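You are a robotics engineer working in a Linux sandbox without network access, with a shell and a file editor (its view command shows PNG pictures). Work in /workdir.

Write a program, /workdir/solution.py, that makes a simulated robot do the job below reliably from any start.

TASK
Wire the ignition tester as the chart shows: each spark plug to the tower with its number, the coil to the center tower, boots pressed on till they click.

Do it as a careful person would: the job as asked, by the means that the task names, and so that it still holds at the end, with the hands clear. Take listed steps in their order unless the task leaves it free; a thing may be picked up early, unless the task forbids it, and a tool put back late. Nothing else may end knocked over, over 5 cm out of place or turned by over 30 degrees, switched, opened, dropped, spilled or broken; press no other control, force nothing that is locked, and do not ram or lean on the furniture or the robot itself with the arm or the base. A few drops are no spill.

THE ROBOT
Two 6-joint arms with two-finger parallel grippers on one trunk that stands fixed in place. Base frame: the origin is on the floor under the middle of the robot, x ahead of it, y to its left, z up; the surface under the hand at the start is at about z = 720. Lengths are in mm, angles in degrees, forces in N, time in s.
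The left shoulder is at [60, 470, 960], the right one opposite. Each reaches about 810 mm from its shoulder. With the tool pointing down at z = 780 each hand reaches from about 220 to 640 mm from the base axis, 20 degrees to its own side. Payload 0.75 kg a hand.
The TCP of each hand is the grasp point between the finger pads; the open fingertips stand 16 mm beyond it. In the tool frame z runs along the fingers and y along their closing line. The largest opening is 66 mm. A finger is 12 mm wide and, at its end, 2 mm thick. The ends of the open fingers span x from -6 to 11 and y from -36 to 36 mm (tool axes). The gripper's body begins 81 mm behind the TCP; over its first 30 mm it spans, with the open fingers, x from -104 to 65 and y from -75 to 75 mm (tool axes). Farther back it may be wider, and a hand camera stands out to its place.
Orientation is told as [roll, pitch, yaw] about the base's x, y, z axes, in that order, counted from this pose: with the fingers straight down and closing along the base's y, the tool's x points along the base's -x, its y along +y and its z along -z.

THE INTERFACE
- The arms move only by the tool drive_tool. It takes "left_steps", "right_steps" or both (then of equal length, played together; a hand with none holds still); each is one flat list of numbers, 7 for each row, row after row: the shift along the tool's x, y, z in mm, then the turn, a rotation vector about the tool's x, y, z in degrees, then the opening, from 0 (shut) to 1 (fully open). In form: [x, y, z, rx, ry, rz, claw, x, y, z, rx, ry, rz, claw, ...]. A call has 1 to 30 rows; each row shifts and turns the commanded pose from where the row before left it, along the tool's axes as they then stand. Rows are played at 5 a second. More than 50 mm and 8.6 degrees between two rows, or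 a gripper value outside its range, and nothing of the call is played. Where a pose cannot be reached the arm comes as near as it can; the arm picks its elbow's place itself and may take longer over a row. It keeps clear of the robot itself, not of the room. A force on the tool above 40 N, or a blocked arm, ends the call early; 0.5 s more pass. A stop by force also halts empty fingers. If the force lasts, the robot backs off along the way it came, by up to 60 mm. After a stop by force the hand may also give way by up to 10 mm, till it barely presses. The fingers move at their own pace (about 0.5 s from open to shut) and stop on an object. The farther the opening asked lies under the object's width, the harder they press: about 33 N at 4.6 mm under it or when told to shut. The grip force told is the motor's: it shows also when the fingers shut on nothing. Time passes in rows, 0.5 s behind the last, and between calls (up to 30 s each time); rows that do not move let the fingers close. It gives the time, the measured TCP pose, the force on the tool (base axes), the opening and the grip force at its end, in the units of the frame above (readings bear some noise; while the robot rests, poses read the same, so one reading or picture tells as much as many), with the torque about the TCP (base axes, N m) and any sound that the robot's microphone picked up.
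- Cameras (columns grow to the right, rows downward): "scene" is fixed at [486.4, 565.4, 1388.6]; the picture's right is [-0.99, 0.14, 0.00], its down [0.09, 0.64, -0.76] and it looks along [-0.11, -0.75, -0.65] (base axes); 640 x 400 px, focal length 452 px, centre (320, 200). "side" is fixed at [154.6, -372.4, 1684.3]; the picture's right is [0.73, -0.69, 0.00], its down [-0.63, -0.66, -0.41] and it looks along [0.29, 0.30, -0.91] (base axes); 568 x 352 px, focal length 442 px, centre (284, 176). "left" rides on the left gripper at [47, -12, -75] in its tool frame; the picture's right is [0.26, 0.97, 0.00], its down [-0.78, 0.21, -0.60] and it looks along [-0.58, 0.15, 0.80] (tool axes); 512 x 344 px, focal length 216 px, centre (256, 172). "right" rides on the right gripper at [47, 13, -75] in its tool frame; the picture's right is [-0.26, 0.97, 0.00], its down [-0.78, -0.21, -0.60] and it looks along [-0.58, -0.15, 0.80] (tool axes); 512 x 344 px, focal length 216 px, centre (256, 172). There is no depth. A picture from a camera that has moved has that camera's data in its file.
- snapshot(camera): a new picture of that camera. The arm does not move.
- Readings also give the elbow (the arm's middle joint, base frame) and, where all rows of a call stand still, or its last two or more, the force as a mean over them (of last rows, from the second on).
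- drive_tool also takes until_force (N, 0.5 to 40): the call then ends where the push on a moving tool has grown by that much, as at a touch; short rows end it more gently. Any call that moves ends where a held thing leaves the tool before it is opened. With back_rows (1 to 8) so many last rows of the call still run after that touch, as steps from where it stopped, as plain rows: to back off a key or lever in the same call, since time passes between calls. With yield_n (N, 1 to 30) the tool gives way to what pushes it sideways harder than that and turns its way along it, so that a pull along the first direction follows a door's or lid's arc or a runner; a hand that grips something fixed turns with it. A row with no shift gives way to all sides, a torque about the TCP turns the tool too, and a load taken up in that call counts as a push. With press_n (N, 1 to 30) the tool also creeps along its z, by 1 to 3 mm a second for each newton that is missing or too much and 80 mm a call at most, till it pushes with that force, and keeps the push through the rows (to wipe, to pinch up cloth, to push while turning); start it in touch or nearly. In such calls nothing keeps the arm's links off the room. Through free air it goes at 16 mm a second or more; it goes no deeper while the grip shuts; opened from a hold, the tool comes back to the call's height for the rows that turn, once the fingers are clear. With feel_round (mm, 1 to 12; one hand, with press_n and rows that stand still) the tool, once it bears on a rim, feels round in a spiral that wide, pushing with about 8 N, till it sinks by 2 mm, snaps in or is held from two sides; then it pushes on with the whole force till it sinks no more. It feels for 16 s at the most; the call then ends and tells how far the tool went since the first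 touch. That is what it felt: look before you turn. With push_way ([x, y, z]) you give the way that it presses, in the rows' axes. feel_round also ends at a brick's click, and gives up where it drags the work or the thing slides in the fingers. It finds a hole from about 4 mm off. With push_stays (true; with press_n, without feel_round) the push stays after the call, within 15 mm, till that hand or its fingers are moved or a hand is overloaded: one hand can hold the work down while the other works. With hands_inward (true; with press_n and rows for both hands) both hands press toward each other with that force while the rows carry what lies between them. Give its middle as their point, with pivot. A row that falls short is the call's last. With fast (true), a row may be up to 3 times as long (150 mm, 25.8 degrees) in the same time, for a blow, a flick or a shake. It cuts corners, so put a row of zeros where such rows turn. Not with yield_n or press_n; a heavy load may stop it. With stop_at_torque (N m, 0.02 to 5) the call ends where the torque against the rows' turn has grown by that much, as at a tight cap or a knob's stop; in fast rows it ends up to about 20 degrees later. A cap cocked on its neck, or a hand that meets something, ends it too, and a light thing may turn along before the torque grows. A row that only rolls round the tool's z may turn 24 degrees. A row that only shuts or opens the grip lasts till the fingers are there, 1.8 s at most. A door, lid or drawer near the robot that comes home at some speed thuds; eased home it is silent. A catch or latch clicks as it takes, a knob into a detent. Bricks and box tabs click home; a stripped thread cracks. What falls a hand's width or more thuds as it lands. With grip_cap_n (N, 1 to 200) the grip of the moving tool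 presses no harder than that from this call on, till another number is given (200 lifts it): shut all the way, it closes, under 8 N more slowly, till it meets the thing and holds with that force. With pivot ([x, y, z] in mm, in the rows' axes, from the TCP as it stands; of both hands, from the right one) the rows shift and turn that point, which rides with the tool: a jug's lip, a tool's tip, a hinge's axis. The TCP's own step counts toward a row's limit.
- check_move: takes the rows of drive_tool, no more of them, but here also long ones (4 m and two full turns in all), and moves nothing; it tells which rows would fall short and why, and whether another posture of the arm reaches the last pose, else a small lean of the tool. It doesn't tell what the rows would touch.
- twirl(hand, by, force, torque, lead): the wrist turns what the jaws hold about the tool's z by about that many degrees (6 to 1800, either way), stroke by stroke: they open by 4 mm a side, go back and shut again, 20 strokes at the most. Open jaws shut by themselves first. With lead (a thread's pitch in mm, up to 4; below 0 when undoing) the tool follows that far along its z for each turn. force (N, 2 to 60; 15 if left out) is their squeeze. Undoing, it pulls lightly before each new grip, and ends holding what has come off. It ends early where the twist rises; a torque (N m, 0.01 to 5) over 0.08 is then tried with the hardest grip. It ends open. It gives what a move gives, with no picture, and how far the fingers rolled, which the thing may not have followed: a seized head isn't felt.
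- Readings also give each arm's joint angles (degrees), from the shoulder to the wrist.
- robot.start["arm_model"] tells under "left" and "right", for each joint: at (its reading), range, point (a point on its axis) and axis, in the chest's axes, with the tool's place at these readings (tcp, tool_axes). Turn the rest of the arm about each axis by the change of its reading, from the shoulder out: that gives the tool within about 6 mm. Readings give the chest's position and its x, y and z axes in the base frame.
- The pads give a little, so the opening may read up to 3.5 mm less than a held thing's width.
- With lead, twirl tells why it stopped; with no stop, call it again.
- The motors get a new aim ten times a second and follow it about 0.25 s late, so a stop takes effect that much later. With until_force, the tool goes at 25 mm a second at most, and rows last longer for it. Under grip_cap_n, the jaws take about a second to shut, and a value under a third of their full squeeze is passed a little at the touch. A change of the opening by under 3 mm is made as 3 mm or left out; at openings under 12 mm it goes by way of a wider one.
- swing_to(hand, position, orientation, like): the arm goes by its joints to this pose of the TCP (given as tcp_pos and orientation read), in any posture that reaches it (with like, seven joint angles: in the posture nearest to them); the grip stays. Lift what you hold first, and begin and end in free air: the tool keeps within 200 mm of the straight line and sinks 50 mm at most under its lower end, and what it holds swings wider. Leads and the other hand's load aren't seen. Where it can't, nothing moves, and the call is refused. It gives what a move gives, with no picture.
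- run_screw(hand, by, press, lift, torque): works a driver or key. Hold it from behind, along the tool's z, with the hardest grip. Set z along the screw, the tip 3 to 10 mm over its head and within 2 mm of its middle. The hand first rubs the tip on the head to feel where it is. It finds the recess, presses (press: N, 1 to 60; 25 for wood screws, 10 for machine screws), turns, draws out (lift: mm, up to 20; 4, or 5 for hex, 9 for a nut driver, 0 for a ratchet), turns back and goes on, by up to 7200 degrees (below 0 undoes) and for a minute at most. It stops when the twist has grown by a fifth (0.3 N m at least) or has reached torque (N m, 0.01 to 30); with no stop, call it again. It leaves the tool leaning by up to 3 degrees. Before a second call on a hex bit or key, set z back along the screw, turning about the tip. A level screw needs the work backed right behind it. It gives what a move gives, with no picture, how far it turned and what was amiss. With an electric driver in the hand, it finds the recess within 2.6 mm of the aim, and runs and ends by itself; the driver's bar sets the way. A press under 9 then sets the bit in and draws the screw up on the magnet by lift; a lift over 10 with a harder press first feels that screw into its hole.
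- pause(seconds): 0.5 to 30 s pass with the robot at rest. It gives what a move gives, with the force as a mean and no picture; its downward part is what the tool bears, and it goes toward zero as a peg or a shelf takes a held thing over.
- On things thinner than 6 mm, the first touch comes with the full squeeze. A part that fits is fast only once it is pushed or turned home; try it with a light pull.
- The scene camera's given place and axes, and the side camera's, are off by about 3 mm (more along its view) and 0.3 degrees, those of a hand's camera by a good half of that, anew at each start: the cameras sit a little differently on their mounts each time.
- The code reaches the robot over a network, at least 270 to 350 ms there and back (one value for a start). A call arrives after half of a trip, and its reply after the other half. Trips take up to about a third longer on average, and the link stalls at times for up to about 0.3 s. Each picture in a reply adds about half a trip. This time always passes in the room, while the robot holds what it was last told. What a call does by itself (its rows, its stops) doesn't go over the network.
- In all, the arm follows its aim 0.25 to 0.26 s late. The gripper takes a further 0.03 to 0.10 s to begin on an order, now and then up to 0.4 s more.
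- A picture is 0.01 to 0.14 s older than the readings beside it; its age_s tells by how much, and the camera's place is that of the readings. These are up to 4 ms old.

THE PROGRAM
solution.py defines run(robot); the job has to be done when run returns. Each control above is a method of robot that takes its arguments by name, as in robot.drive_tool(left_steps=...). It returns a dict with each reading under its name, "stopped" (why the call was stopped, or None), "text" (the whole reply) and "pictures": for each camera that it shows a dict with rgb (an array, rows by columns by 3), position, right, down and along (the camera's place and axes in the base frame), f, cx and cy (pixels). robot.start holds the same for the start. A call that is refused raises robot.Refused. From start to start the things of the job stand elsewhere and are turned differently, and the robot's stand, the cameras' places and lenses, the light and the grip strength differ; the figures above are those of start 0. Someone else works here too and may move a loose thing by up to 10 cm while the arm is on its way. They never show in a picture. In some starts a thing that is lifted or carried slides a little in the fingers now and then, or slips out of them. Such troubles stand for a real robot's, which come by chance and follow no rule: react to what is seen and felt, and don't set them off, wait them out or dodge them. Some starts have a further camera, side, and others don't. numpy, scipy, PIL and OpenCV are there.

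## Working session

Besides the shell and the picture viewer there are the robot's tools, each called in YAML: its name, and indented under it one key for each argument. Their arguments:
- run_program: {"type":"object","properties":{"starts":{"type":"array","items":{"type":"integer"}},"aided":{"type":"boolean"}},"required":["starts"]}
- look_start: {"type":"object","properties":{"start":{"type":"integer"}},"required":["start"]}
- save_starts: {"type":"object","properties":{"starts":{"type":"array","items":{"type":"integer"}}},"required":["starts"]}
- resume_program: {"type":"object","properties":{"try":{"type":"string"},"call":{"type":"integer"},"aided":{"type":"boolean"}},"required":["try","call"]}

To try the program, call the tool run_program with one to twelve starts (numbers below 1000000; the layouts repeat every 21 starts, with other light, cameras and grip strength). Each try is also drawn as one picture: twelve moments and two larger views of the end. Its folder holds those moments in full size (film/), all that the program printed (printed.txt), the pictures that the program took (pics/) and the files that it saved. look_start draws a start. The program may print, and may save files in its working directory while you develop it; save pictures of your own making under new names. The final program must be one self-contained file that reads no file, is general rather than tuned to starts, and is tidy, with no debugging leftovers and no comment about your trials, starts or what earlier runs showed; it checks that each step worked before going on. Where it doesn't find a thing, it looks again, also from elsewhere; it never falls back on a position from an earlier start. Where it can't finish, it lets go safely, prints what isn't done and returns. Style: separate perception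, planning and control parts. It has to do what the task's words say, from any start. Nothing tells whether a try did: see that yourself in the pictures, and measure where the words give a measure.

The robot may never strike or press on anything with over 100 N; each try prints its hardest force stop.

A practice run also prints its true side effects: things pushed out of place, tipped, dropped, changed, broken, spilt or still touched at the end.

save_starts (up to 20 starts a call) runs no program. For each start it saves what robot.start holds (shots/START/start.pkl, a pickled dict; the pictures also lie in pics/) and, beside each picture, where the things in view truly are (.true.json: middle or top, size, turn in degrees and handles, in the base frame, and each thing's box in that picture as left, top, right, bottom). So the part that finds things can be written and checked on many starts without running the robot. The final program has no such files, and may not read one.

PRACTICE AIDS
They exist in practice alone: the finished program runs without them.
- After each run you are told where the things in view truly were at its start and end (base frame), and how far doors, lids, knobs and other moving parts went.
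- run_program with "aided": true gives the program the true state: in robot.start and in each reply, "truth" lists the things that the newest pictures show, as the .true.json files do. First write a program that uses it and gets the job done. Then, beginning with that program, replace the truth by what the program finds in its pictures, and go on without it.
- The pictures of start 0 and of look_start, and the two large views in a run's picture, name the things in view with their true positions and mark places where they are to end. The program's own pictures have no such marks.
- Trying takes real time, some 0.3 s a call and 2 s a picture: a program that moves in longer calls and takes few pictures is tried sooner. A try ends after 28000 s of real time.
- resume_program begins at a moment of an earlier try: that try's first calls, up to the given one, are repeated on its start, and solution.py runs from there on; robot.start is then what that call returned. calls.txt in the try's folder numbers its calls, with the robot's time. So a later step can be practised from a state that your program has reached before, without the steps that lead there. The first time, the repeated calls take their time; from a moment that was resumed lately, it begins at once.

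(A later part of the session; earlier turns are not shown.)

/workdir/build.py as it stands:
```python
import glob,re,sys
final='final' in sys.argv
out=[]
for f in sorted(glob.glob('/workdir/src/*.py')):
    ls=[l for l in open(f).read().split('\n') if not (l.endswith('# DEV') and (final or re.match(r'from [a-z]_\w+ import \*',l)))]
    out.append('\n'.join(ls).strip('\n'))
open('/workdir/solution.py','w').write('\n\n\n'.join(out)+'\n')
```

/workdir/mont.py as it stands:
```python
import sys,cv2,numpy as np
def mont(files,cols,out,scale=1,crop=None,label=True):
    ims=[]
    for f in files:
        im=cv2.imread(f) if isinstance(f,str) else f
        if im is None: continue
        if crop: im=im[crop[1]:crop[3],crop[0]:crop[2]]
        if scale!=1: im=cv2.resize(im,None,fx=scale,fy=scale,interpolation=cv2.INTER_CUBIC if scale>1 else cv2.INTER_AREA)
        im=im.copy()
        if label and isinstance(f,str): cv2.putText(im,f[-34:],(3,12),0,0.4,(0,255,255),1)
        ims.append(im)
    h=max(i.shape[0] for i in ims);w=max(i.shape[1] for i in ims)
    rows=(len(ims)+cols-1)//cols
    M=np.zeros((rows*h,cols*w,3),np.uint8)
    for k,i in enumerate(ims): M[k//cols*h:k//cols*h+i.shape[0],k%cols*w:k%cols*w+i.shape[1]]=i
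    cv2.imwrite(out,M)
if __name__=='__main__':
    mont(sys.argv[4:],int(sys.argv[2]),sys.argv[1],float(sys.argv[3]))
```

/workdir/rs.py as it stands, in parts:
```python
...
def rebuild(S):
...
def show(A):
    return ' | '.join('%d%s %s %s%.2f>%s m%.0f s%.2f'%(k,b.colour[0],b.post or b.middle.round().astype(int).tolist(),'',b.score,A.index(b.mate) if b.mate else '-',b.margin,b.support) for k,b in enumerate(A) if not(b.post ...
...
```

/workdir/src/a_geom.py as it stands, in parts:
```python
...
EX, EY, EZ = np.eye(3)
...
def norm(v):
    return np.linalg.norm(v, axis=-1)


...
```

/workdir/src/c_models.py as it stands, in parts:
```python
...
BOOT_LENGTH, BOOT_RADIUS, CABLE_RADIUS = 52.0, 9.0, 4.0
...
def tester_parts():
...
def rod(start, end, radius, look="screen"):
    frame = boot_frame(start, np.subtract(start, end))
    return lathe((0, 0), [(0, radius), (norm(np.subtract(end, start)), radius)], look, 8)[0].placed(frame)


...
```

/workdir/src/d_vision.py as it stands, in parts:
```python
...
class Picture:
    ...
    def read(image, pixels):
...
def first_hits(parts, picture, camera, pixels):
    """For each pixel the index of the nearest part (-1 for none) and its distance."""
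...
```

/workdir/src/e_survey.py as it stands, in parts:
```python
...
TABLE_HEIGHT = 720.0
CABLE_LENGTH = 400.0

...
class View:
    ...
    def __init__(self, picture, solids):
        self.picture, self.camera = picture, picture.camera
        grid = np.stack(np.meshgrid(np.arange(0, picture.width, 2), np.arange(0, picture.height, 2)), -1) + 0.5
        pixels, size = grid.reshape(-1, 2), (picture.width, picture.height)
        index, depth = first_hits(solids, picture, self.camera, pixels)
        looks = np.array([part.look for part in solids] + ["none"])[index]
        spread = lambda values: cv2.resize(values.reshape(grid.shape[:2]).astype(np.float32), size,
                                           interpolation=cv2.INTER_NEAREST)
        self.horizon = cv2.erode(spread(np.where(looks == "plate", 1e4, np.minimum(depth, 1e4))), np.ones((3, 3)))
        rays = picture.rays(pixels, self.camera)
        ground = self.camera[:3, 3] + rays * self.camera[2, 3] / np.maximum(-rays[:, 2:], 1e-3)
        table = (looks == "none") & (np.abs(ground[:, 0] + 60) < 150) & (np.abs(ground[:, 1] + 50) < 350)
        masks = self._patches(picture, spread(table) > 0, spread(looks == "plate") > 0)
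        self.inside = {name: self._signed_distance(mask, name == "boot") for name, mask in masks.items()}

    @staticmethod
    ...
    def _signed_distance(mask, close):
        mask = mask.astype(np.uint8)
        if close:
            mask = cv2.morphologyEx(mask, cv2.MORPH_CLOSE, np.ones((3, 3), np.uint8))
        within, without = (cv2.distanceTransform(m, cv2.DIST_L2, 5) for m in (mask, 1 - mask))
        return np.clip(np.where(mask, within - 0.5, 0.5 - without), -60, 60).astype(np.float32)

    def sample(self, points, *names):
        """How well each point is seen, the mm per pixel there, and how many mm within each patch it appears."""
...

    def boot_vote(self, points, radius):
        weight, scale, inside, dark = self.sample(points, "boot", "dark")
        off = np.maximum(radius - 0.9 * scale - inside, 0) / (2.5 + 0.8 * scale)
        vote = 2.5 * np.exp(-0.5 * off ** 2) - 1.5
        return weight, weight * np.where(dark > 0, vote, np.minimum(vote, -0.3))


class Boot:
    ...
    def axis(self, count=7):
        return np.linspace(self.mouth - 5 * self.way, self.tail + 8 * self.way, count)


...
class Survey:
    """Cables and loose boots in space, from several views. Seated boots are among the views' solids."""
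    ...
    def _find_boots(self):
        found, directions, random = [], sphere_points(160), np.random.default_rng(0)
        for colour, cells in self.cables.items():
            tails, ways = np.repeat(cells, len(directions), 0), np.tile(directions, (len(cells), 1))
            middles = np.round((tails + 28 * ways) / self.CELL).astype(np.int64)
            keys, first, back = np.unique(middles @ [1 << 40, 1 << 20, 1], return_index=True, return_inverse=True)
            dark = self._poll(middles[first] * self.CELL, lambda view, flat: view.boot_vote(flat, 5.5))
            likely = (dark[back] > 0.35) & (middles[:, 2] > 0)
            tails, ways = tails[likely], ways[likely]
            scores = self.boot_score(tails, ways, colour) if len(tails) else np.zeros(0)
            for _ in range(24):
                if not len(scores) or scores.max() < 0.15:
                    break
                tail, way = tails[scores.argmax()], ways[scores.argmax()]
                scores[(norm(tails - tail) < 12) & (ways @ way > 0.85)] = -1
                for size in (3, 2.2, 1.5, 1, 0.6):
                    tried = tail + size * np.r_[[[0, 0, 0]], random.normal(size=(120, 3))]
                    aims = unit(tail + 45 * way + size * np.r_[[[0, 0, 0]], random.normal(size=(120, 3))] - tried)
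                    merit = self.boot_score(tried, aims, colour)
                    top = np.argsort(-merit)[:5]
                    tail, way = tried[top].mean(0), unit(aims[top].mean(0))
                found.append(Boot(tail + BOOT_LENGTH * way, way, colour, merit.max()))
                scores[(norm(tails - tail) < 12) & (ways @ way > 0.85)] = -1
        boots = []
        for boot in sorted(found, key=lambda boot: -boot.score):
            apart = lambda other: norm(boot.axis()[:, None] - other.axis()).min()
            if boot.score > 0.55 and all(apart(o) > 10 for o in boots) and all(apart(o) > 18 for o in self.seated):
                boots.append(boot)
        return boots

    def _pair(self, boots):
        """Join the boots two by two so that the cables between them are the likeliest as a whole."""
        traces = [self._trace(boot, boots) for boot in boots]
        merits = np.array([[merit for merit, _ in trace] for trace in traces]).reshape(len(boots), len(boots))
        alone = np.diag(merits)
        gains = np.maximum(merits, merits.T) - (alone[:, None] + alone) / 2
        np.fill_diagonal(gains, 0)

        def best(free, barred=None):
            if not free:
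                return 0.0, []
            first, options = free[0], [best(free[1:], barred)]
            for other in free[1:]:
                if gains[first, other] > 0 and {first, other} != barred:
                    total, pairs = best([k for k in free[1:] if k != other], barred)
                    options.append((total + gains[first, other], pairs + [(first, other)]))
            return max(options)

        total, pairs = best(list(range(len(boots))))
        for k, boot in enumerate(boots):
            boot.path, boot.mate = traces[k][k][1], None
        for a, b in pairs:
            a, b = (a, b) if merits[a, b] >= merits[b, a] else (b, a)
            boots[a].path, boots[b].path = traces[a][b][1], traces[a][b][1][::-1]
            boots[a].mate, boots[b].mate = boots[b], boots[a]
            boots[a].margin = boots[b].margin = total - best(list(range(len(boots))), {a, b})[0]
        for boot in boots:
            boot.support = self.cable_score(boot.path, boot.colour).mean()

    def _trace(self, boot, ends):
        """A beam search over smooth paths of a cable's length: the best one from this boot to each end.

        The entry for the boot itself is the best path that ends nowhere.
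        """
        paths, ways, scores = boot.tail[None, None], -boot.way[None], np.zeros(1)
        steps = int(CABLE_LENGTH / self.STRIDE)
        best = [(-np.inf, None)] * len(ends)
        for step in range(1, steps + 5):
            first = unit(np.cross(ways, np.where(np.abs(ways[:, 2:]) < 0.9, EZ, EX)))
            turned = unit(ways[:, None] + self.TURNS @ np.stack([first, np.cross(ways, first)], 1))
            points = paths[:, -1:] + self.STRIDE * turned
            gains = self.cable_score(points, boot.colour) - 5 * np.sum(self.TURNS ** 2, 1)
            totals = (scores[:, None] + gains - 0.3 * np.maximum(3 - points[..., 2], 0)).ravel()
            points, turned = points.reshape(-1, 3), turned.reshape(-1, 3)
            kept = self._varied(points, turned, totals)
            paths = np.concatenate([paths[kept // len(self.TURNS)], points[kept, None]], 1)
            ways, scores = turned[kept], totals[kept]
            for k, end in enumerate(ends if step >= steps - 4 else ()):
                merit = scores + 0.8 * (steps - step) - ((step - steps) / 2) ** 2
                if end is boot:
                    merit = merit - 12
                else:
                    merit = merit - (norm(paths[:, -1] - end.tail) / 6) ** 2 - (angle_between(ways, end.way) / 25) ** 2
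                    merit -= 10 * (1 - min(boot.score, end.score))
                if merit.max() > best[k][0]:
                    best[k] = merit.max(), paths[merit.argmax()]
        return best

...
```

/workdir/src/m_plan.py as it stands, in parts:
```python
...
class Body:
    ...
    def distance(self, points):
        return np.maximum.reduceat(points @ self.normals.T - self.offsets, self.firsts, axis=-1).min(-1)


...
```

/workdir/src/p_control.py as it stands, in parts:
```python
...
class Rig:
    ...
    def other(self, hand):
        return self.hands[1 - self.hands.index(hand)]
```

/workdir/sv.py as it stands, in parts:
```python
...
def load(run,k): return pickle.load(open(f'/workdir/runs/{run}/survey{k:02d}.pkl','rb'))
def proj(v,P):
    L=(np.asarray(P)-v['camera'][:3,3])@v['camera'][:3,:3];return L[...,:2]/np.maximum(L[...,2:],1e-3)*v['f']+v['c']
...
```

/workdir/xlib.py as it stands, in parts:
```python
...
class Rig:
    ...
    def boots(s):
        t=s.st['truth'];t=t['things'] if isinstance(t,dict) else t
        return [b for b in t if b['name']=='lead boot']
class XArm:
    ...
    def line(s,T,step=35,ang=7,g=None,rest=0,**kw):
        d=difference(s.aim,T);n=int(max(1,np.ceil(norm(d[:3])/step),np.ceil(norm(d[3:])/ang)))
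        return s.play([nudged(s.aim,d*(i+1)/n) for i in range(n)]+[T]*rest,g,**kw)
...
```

View /workdir/v/m.png

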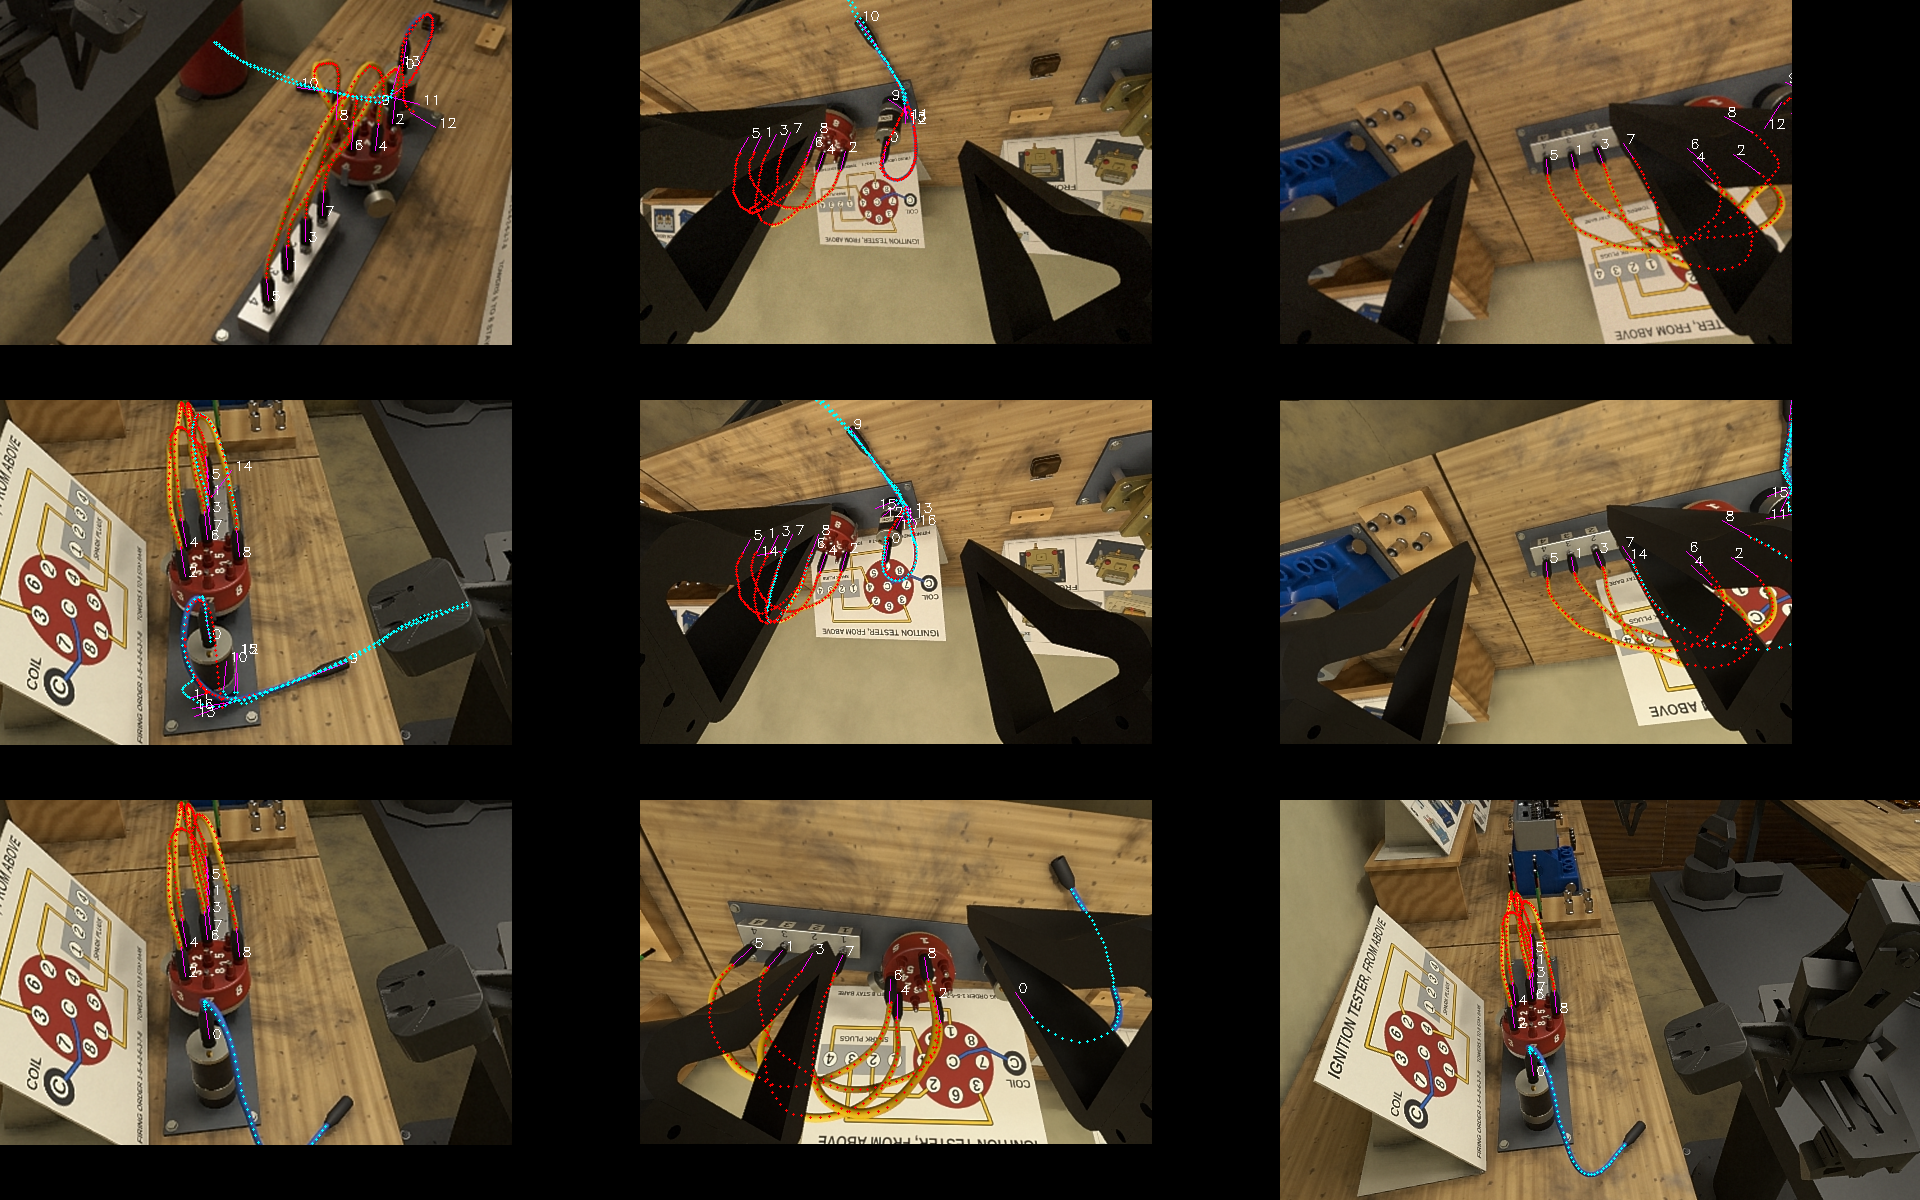

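```bash
cd /workdir && export OMP_NUM_THREADS=1 OPENBLAS_NUM_THREADS=1 && cp -r src src_v015 && python - <<'EOF'
import re
p='src/e_survey.py';s=open(p).read()
s=s.replace('CABLE_LENGTH = 400.0','CABLE_LENGTHS = {"yellow": 400.0, "blue": 384.0}')
s=s.replace('''        self.inside = {name: self._signed_distance(mask, name == "boot") for name, mask in masks.items()}
''','''        masks["murk"] = spread(np.isin(looks, ("coil", "dark", "screen"))) > 0
        self.inside = {name: self._signed_distance(mask, name == "boot") for name, mask in masks.items()}
''')
s=s.replace('''    def boot_vote(self, points, radius):
        weight, scale, inside, dark = self.sample(points, "boot", "dark")
''','''    def boot_vote(self, points, radius):
        """The same for a boot's axis. Darkness in front of a known dark thing says little."""
        weight, scale, inside, dark, murk = self.sample(points, "boot", "dark", "murk")
        weight = weight * np.where((murk > -1) & (dark > 0), 0.15, 1)
''')
s=s.replace('''        boots = []
        for boot in sorted(found, key=lambda boot: -boot.score):
            apart = lambda other: norm(boot.axis()[:, None] - other.axis()).min()
            if boot.score > 0.55 and all(apart(o) > 10 for o in boots) and all(apart(o) > 18 for o in self.seated):
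                boots.append(boot)
        return boots
''','''        boots, solids = [], tester_parts()[1:]
        solids += [rod(boot.mouth, boot.tail + 10 * EZ, BOOT_RADIUS + 4) for boot in self.seated]
        for boot in sorted(found, key=lambda boot: -boot.score):
            free = min(part.distance(boot.axis()).min() for part in solids) > 2
            if boot.score > 0.55 and free and all(norm(boot.axis()[:, None] - b.axis()).min() > 10 for b in boots):
                boots.append(boot)
        return boots
''')
s=s.replace('''        gains = np.maximum(merits, merits.T) - (alone[:, None] + alone) / 2
''','''        trust = np.array([5.0 if boot.post else 22 * min(boot.score - 0.88, 0) for boot in boots])
        gains = np.maximum(merits, merits.T) - (alone[:, None] + alone) / 2 + trust[:, None] + trust
''')
s=s.replace('''                    merit -= 10 * (1 - min(boot.score, end.score))
''','')
s=s.replace('steps = int(CABLE_LENGTH / self.STRIDE)','steps = int(CABLE_LENGTHS[boot.colour] / self.STRIDE)')
open(p,'w').write(s)
EOF
python build.py; (python rs.py 015_start0 015_start1 015_start8 > /tmp/a.txt &  python rs.py 015_start13:1,2,3,4,8,9,10,11,12,13,14,15,16,17,18,19 015_start15 015_start2:16,18,20,22,24 > /tmp/b.txt; wait); cat /tmp/a.txt /tmp/b.txt | sed 's/\.0,/,/g; s/\.0\]/]/g; s/min //g' | cut -c1-220
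```

```text
start0 1 2.9s paired 7/9 score 0.91 margin 5 anchor [] odd [([-182, -307, 13], 0.96)]
start0 2 3.0s paired 8/8 score 0.91 margin 11 anchor [('plug 3', [-66, 70, 28], 16, 0.96)] odd []
start0 3 3.0s paired 7/7 score 0.92 margin 11 anchor [] odd []
start0 4 2.9s paired 6/6 score 0.92 margin 11 anchor [('plug 2', [-70, 99, 25], 17, 0.96)] odd []
start0 5 3.0s paired 5/5 score 0.91 margin 11 anchor [] odd []
start0 6 3.1s paired 5/5 score 0.93 margin 11 anchor [] odd []
start0 7 3.3s paired 4/4 score 0.95 margin 6 anchor [('plug 4', [-73, -27, 26], 17, 0.98)] odd [([-69, -269, 28], 0.63)]
start0 8 4.6s paired 4/4 score 0.91 margin 12 anchor [('plug 4', [-71, -25, 26], 17, 0.96)] odd []
start0 9 2.8s paired 3/3 score 0.96 margin 11 anchor [] odd []
start0 10 2.6s paired 2/2 score 0.94 margin 17 anchor [('plug 1', [-61, 170, 24], 17, 0.96)] odd []
start0 11 2.6s paired 1/1 score 0.97 margin 17 anchor [] odd []
start0 12 3.3s paired 1/1 score 0.96 margin 17 anchor [] odd [([24, 171, 32], 0.67), ([-8, 180, 9], 0.61)]
start0 13 2.0s paired 0/1 score 0.00 margin 0 anchor [] odd []
start0 14 4.1s paired 1/1 score 0.97 margin 16 anchor [] odd []
start1 1 3.2s paired 7/9 score 0.88 margin 12 anchor [] odd [([-74, 144, 9], 0.94), ([27, -73, 50], 0.82), ([26, -59, 26], 0.69)]
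start1 2 3.3s paired 8/8 score 0.80 margin 10 anchor [('plug 3', [-94, 69, 25], 10, 0.97)] odd [([15, -66, 46], 0.84), ([-22, 40, 22], 0.73)]
start1 3 3.4s paired 7/7 score 0.78 margin 11 anchor [] odd [([27, -72, 51], 0.84), ([24, -58, 23], 0.78)]
start1 4 2.8s paired 4/6 score 0.76 margin 12 anchor [('plug 2', [-79, 110, 25], 17, 0.96)] odd [([33, -70, 40], 0.83), ([21, -48, 24], 0.67)]
start1 5 3.6s paired 5/5 score 0.79 margin 10 anchor [] odd [([-14, 38, 15], 0.85), ([23, -51, 17], 0.73), ([32, -78, 54], 0.69)]
start1 6 3.6s paired 4/4 score 0.75 margin 12 anchor [('plug 4', [-59, -101, 26], 14, 0.97)] odd [([32, -70, 43], 0.86), ([-21, 41, 22], 0.78), ([23, -55, 30], 0.6)]
start1 7 3.6s paired 3/3 score 0.82 margin 11 anchor [] odd [([-20, 40, 20], 0.77), ([25, -62, 27], 0.72), ([30, -74, 52], 0.56)]
start1 8 2.5s paired 2/2 score 0.66 margin 12 anchor [('plug 1', [88, -160, 22], 12, 0.96)] odd []
start1 9 2.6s paired 2/2 score 0.82 margin 16 anchor [('plug 1', [39, -128, 26], 17, 0.94)] odd []
start1 10 2.6s paired 2/2 score 0.81 margin 15 anchor [('plug 1', [-209, -317, 21], 17, 0.96)] odd []
start1 11 2.5s paired 1/1 score 0.84 margin 16 anchor [] odd []
start1 12 3.0s paired 1/1 score 0.87 margin 17 anchor [] odd [([13, 182, 32], 0.61)]
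start1 13 2.9s paired 1/1 score 0.87 margin 16 anchor [] odd [([14, 182, 34], 0.68)]
start1 14 3.0s paired 1/1 score 0.76 margin 16 anchor [] odd [([-18, 178, 41], 0.62), ([17, 176, 45], 0.57)]
start8 1 2.7s paired 9/9 score 0.89 margin 11 anchor [] odd []
start8 2 2.6s paired 8/8 score 0.85 margin 11 anchor [('plug 3', [-104, 59, 24], 16, 0.95)] odd []
start8 3 2.6s paired 7/7 score 0.89 margin 11 anchor [] odd []
start8 4 2.8s paired 6/6 score 0.87 margin 11 anchor [('plug 2', [-108, 95, 25], 17, 0.96)] odd []
start8 5 2.7s paired 5/5 score 0.90 margin 11 anchor [] odd []
start8 6 2.5s paired 4/4 score 0.89 margin 11 anchor [('plug 4', [-90, 11, 25], 17, 0.97)] odd []
start8 7 2.6s paired 3/3 score 0.92 margin 12 anchor [] odd []
start8 8 2.5s paired 2/2 score 0.87 margin 17 anchor [('plug 1', [-118, 96, 26], 17, 0.96)] odd []
start8 9 2.5s paired 1/1 score 0.95 margin 17 anchor [] odd []
start8 10 3.1s paired 1/1 score 0.91 margin 16 anchor [] odd [([15, 180, 16], 0.68), ([9, 180, 41], 0.65)]
start8 11 2.9s paired 1/1 score 0.93 margin 27 anchor [] odd [([12, 180, 31], 0.93)]
start13 1 3.2s paired 9/9 score 0.89 margin 11 anchor [] odd []
start13 2 2.8s paired 7/9 score 0.90 margin 11 anchor [] odd [([-199, 219, 6], 0.96)]
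start13 3 3.1s paired 9/9 score 0.90 margin 8 anchor [] odd []
start13 4 3.0s paired 8/8 score 0.78 margin 2 anchor [('plug 3', [-105, -16, 25], 15, 0.97)] odd []
start13 8 2.7s paired 6/8 score 0.90 margin 1 anchor [('plug 3', [-94, 82, 24], 17, 0.98)] odd [([-99, 196, 9], 0.75)]
start13 9 2.8s paired 5/7 score 0.82 margin 2 anchor [] odd [([-199, 220, 8], 0.95)]
start13 10 3.0s paired 7/7 score 0.88 margin 5 anchor [] odd []
start13 11 2.9s paired 6/6 score 0.87 margin 6 anchor [('plug 2', [-182, 97, 22], 17, 0.97)] odd []
start13 12 3.0s paired 5/5 score 0.84 margin 5 anchor [] odd []
start13 13 2.5s paired 3/5 score 0.96 margin 12 anchor [] odd []
start13 14 3.0s paired 4/4 score 0.70 margin 1 anchor [('plug 4', [-61, 32, 14], 1, 0.85)] odd [([-27, 28, 15], 0.72), ([1, -94, 60], 0.57)]
start13 15 4.7s paired 4/4 score 0.78 margin 11 anchor [('plug 4', [-27, 23, 16], 13, 0.92)] odd [([16, -54, 19], 0.68)]
start13 16 4.9s paired 4/4 score 0.75 margin 12 anchor [('plug 4', [-27, 23, 14], 13, 0.93)] odd [([13, -58, 25], 0.7)]
start13 17 3.0s paired 4/4 score 0.62 margin 2 anchor [('plug 4', [-175, -69, 24], 12, 0.97)] odd [([-8, -64, 35], 0.61)]
start13 18 2.0s paired 1/3 score 0.98 margin 17 anchor [] odd []
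start13 19 3.5s paired 1/3 score 0.97 margin 17 anchor [] odd [([-58, -227, 167], 0.82)]
start15 1 2.8s paired 9/9 score 0.91 margin 12 anchor [] odd []
start15 2 2.7s paired 8/8 score 0.77 margin 12 anchor [('plug 3', [-42, 103, 52], 14, 0.96)] odd []
start15 3 2.7s paired 7/7 score 0.91 margin 11 anchor [] odd []
start15 4 2.8s paired 6/6 score 0.78 margin 7 anchor [('plug 2', [-82, 115, 24], 14, 0.98)] odd [([-151, -280, 28], 0.56)]
start15 5 2.7s paired 5/5 score 0.91 margin 6 anchor [] odd [([-151, -282, 27], 0.61)]
start15 6 2.5s paired 4/4 score 0.92 margin 12 anchor [('plug 4', [-116, -98, 25], 17, 0.97)] odd []
start15 7 2.7s paired 3/3 score 0.92 margin 6 anchor [] odd [([-200, -350, 21], 0.67)]
start15 8 2.3s paired 2/2 score 0.79 margin 15 anchor [('plug 1', [-186, 73, 26], 17, 0.97)] odd []
start15 9 3.9s paired 2/2 score 0.92 margin 17 anchor [('plug 1', [-187, 74, 26], 17, 0.95)] odd []
start15 10 2.5s paired 1/1 score 0.96 margin 17 anchor [] odd []
start15 11 3.6s paired 1/1 score 0.97 margin 16 anchor [] odd []
start15 12 2.7s paired 1/1 score 0.98 margin 16 anchor [] odd [([20, 173, 30], 0.59)]
start15 13 2.9s paired 1/1 score 0.97 margin 16 anchor [] odd [([-12, 179, 71], 0.62), ([22, 172, 37], 0.58)]
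start15 14 2.5s paired 1/1 score 0.93 margin 16 anchor [] odd [([-16, -123, 116], 0.56)]
start15 15 2.4s paired 1/1 score 0.95 margin 15 anchor [] odd []
start15 16 2.4s paired 1/1 score 0.93 margin 16 anchor [] odd []
start15 17 2.5s paired 1/1 score 0.92 margin 16 anchor [] odd []
start2 16 2.8s paired 5/5 score 0.58 margin 4 anchor [('plug 3', [31, 29, 163], 4, 0.92), ('plug 4', [-73, 9, 26], 17, 0.96)] odd []
start2 18 2.7s paired 4/4 score 0.66 margin 4 anchor [('plug 3', [30, 29, 161], 4, 0.91)] odd []
start2 20 2.4s paired 1/2 score 0.94 margin 17 anchor [('plug 3', None, 0, 0.93)] odd []
start2 22 2.8s paired 1/2 score 0.96 margin 17 anchor [('plug 3', None, 0, 0.92)] odd [([27, 170, 29], 0.62)]
start2 24 2.4s paired 1/2 score 0.86 margin 17 anchor [('plug 3', None, 0, 0.92)] odd []
```

```bash
cd /workdir && export OMP_NUM_THREADS=1 OPENBLAS_NUM_THREADS=1 && cat > rz.py <<'EOF'
# rz.py run k x y z half : redo a survey, zoom all views round a point
from rs import *
from sv import proj
run,k=sys.argv[1],int(sys.argv[2]);P=np.array([float(a) for a in sys.argv[3:6]]);half=float(sys.argv[6])
S=load(run,k);V,seated=rebuild(S);sv=Survey(V,seated);A=seated+sv.boots;print(show(A));ims=[]
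for v,w in zip(S['views'],V):
    c=proj(v,P);d=(P-v['camera'][:3,3])@v['camera'][:3,2];s=128/(half*v['f']/d)
    if not(0<c[0]<v['rgb'].shape[1] and 0<c[1]<v['rgb'].shape[0]) or d<0: continue
    M=np.array([[s,0,128-s*c[0]],[0,s,128-s*c[1]]]);im=cv2.warpAffine(v['rgb'][...,::-1].copy(),M,(256,256),flags=cv2.INTER_CUBIC)
    im=(255*(im/255.)**.65).astype(np.uint8)
    for j,b in enumerate(A):
        if norm(b.middle-P)<half*1.5 and not b.post:
            p=((proj(v,[b.tail,b.mouth])-c)*s+128).astype(int);cv2.line(im,tuple(p[0]),tuple(p[1]),(255,0,255),1);cv2.putText(im,str(j),tuple(p[1]+[3,0]),0,.45,(255,255,255),1)
    if len(sys.argv)>7:
        m=np.dstack([(w.inside[n]>0)*255 for n in('blue','yellow','dark')]).astype(np.uint8);m[w.inside['murk']>0]|=60
        im=np.vstack([im,cv2.warpAffine(m,M,(256,256),flags=cv2.INTER_NEAREST)])
    ims.append(im)
mont(ims,7,'v/m.png')
EOF
python rz.py 015_start13 15 -50 28 20 70 && cp v/m.png v/m1.png; python rz.py 015_start0 1 -12 100 15 60 && cp v/m.png v/m2.png;  python rz.py 015_start0 13 -156 206 13 70 m && python -c "
import cv2,numpy as np
a=[cv2.imread(f'v/{n}.png') for n in('m1','m2','m')];cv2.imwrite('v/m.png',np.vstack(a))"
```

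```text
0b coil 1.00>6 m17 s0.87 | 5y plug 4 1.00>9 m13 s0.92 | 6b [-116, 264, 9] 0.97>0 m17 s0.87 | 7y [-157, -267, 14] 0.93>8 m11 s0.87 | 8y [137, 26, 23] 0.87>7 m11 s0.87 | 9y [-27, 23, 16] 0.78>5 m13 s0.92 | 10y [16, -54, 19] 0.68>- m0 s0.93
0b coil 1.00>5 m17 s0.87 | 1y [-64, -276, 9] 0.99>3 m9 s0.99 | 2y [-127, -208, 13] 0.98>8 m11 s0.97 | 3y [-68, 171, 9] 0.97>1 m9 s0.99 | 4y [-182, -307, 13] 0.96>- m0 s0.98 | 5b [-113, 245, 9] 0.95>0 m17 s0.87 | 6y [-127, 102, 9] 0.95>7 m5 s0.97 | 7y [-111, -346, 9] 0.93>6 m5 s0.97 | 8y [-193, 234, 9] 0.91>2 m11 s0.97
0b coil 1.00>- m0 s0.39
```

View /workdir/v/m.png

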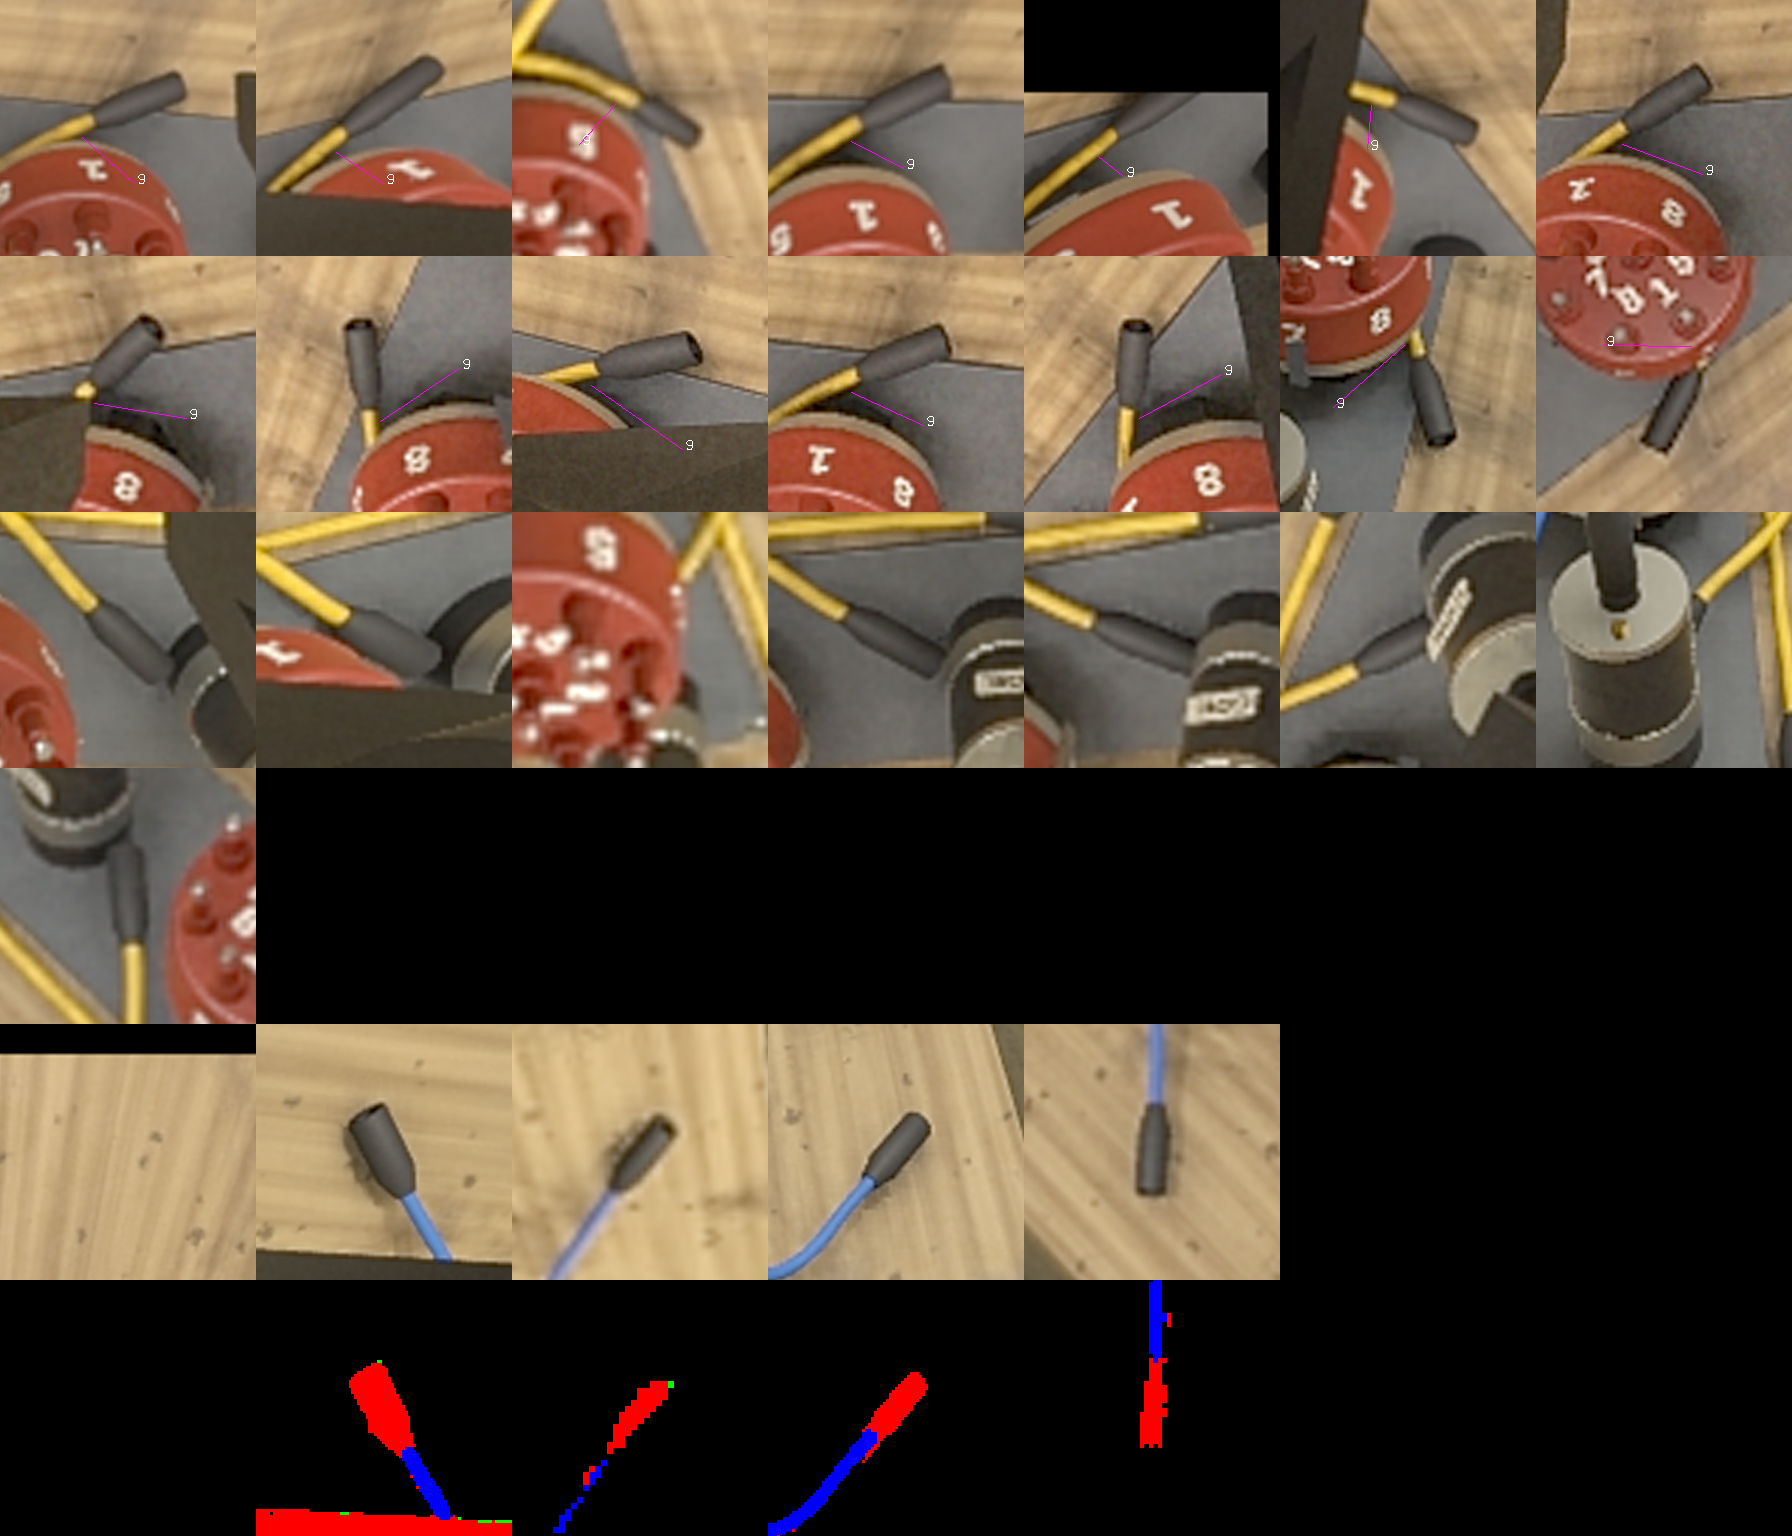

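```bash
cd /workdir && export OMP_NUM_THREADS=1 OPENBLAS_NUM_THREADS=1 && cat > t23.py <<'EOF'
from rs import *
from sv import proj
ims=[]
for run,k,P,idx in (('015_start0',1,[-12,80,15],(0,1,3,4,5,6)),('015_start13',15,[-30,28,15],(0,3,6,8,9,12))):
    S=load(run,k);V,seated=rebuild(S);P=np.array(P);rows=[[],[],[]]
    marks=tester_parts()
    for j in idx:
        v,w=S['views'][j],V[j];pic=w.picture
        grid=np.stack(np.meshgrid(np.arange(pic.width),np.arange(pic.height)),-1).reshape(-1,2).astype(float)
        index,_=first_hits(marks,pic,w.camera,grid);plate=(index==0).reshape(pic.height,pic.width)&(w.horizon>5000)
        T=pic.tones-np.median(pic.tones[plate],0)
        c=proj(v,P);d=(P-v['camera'][:3,3])@v['camera'][:3,2];s=128/(80*v['f']/d);M=np.array([[s,0,128-s*c[0]],[0,s,128-s*c[1]]])
        warp=lambda im:cv2.warpAffine(im,M,(256,256),flags=cv2.INTER_LINEAR)
        cm=lambda a:cv2.applyColorMap(np.clip(a,0,255).astype(np.uint8),cv2.COLORMAP_JET)*plate[...,None].astype(np.uint8)
        rows[0].append(warp(cm(128+T[...,0]*213)));rows[1].append(warp(cm(128+(T[...,1]+T[...,2])*320)))
    ims+=rows[0]+rows[1]
mont(ims,6,'v/m.png')
EOF
python t23.py
```

```text
(no output)
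```

View /workdir/v/m.png

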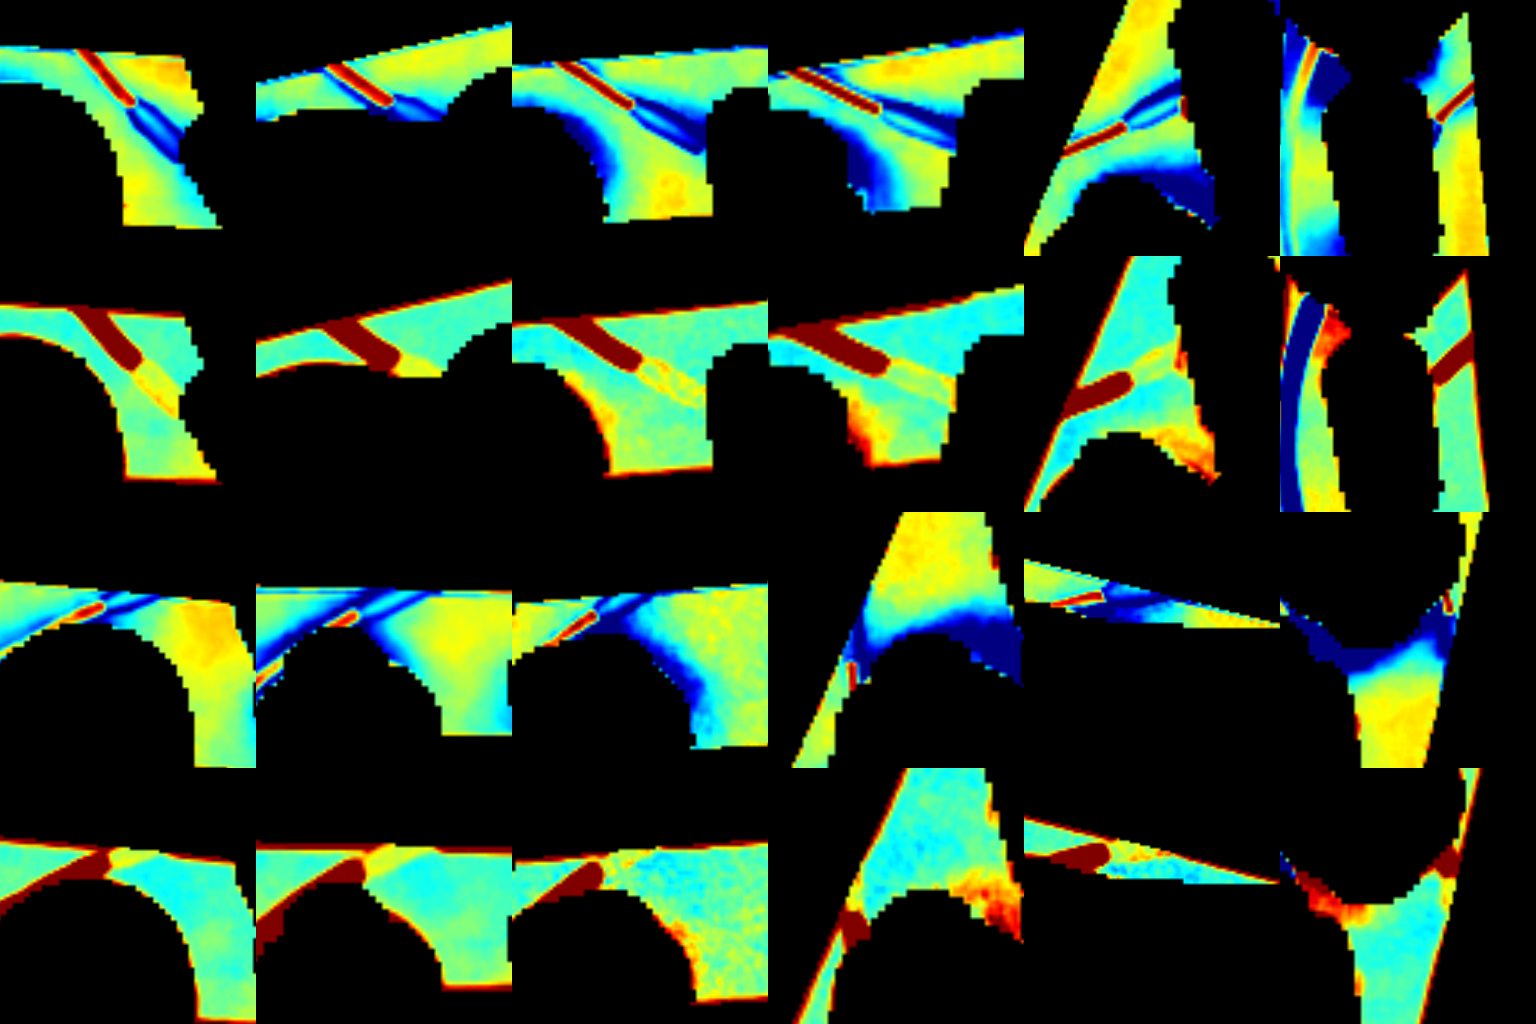

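```bash
cd /workdir && export OMP_NUM_THREADS=1 OPENBLAS_NUM_THREADS=1 && cat > t24.py <<'EOF'
from rs import *
from sv import proj
ims=[];P=np.array([45,-55,50.])
part=rod(np.array([40,-50,52.]),np.array([56,-70,52.]),22)
for run,k,idx in (('015_start8',1,range(8)),('015_start15',11,range(6,14))):
    S=load(run,k)
    for j in idx:
        if j>=len(S['views']): continue
        v=S['views'][j];c=proj(v,P);d=(P-v['camera'][:3,3])@v['camera'][:3,2];s=128/(70*v['f']/d);M=np.array([[s,0,128-s*c[0]],[0,s,128-s*c[1]]])
        im=cv2.warpAffine(v['rgb'][...,::-1].copy(),M,(256,256),flags=cv2.INTER_CUBIC);im=(255*(im/255.)**.65).astype(np.uint8)
        for e in part.edges:
            p=((proj(v,part.corners[e])-c)*s+128).astype(int);cv2.line(im,tuple(p[0]),tuple(p[1]),(255,0,255),1)
        ims.append(im)
mont(ims,6,'v/m.png',0.8)
EOF
python t24.py
```

```text
(no output)
```

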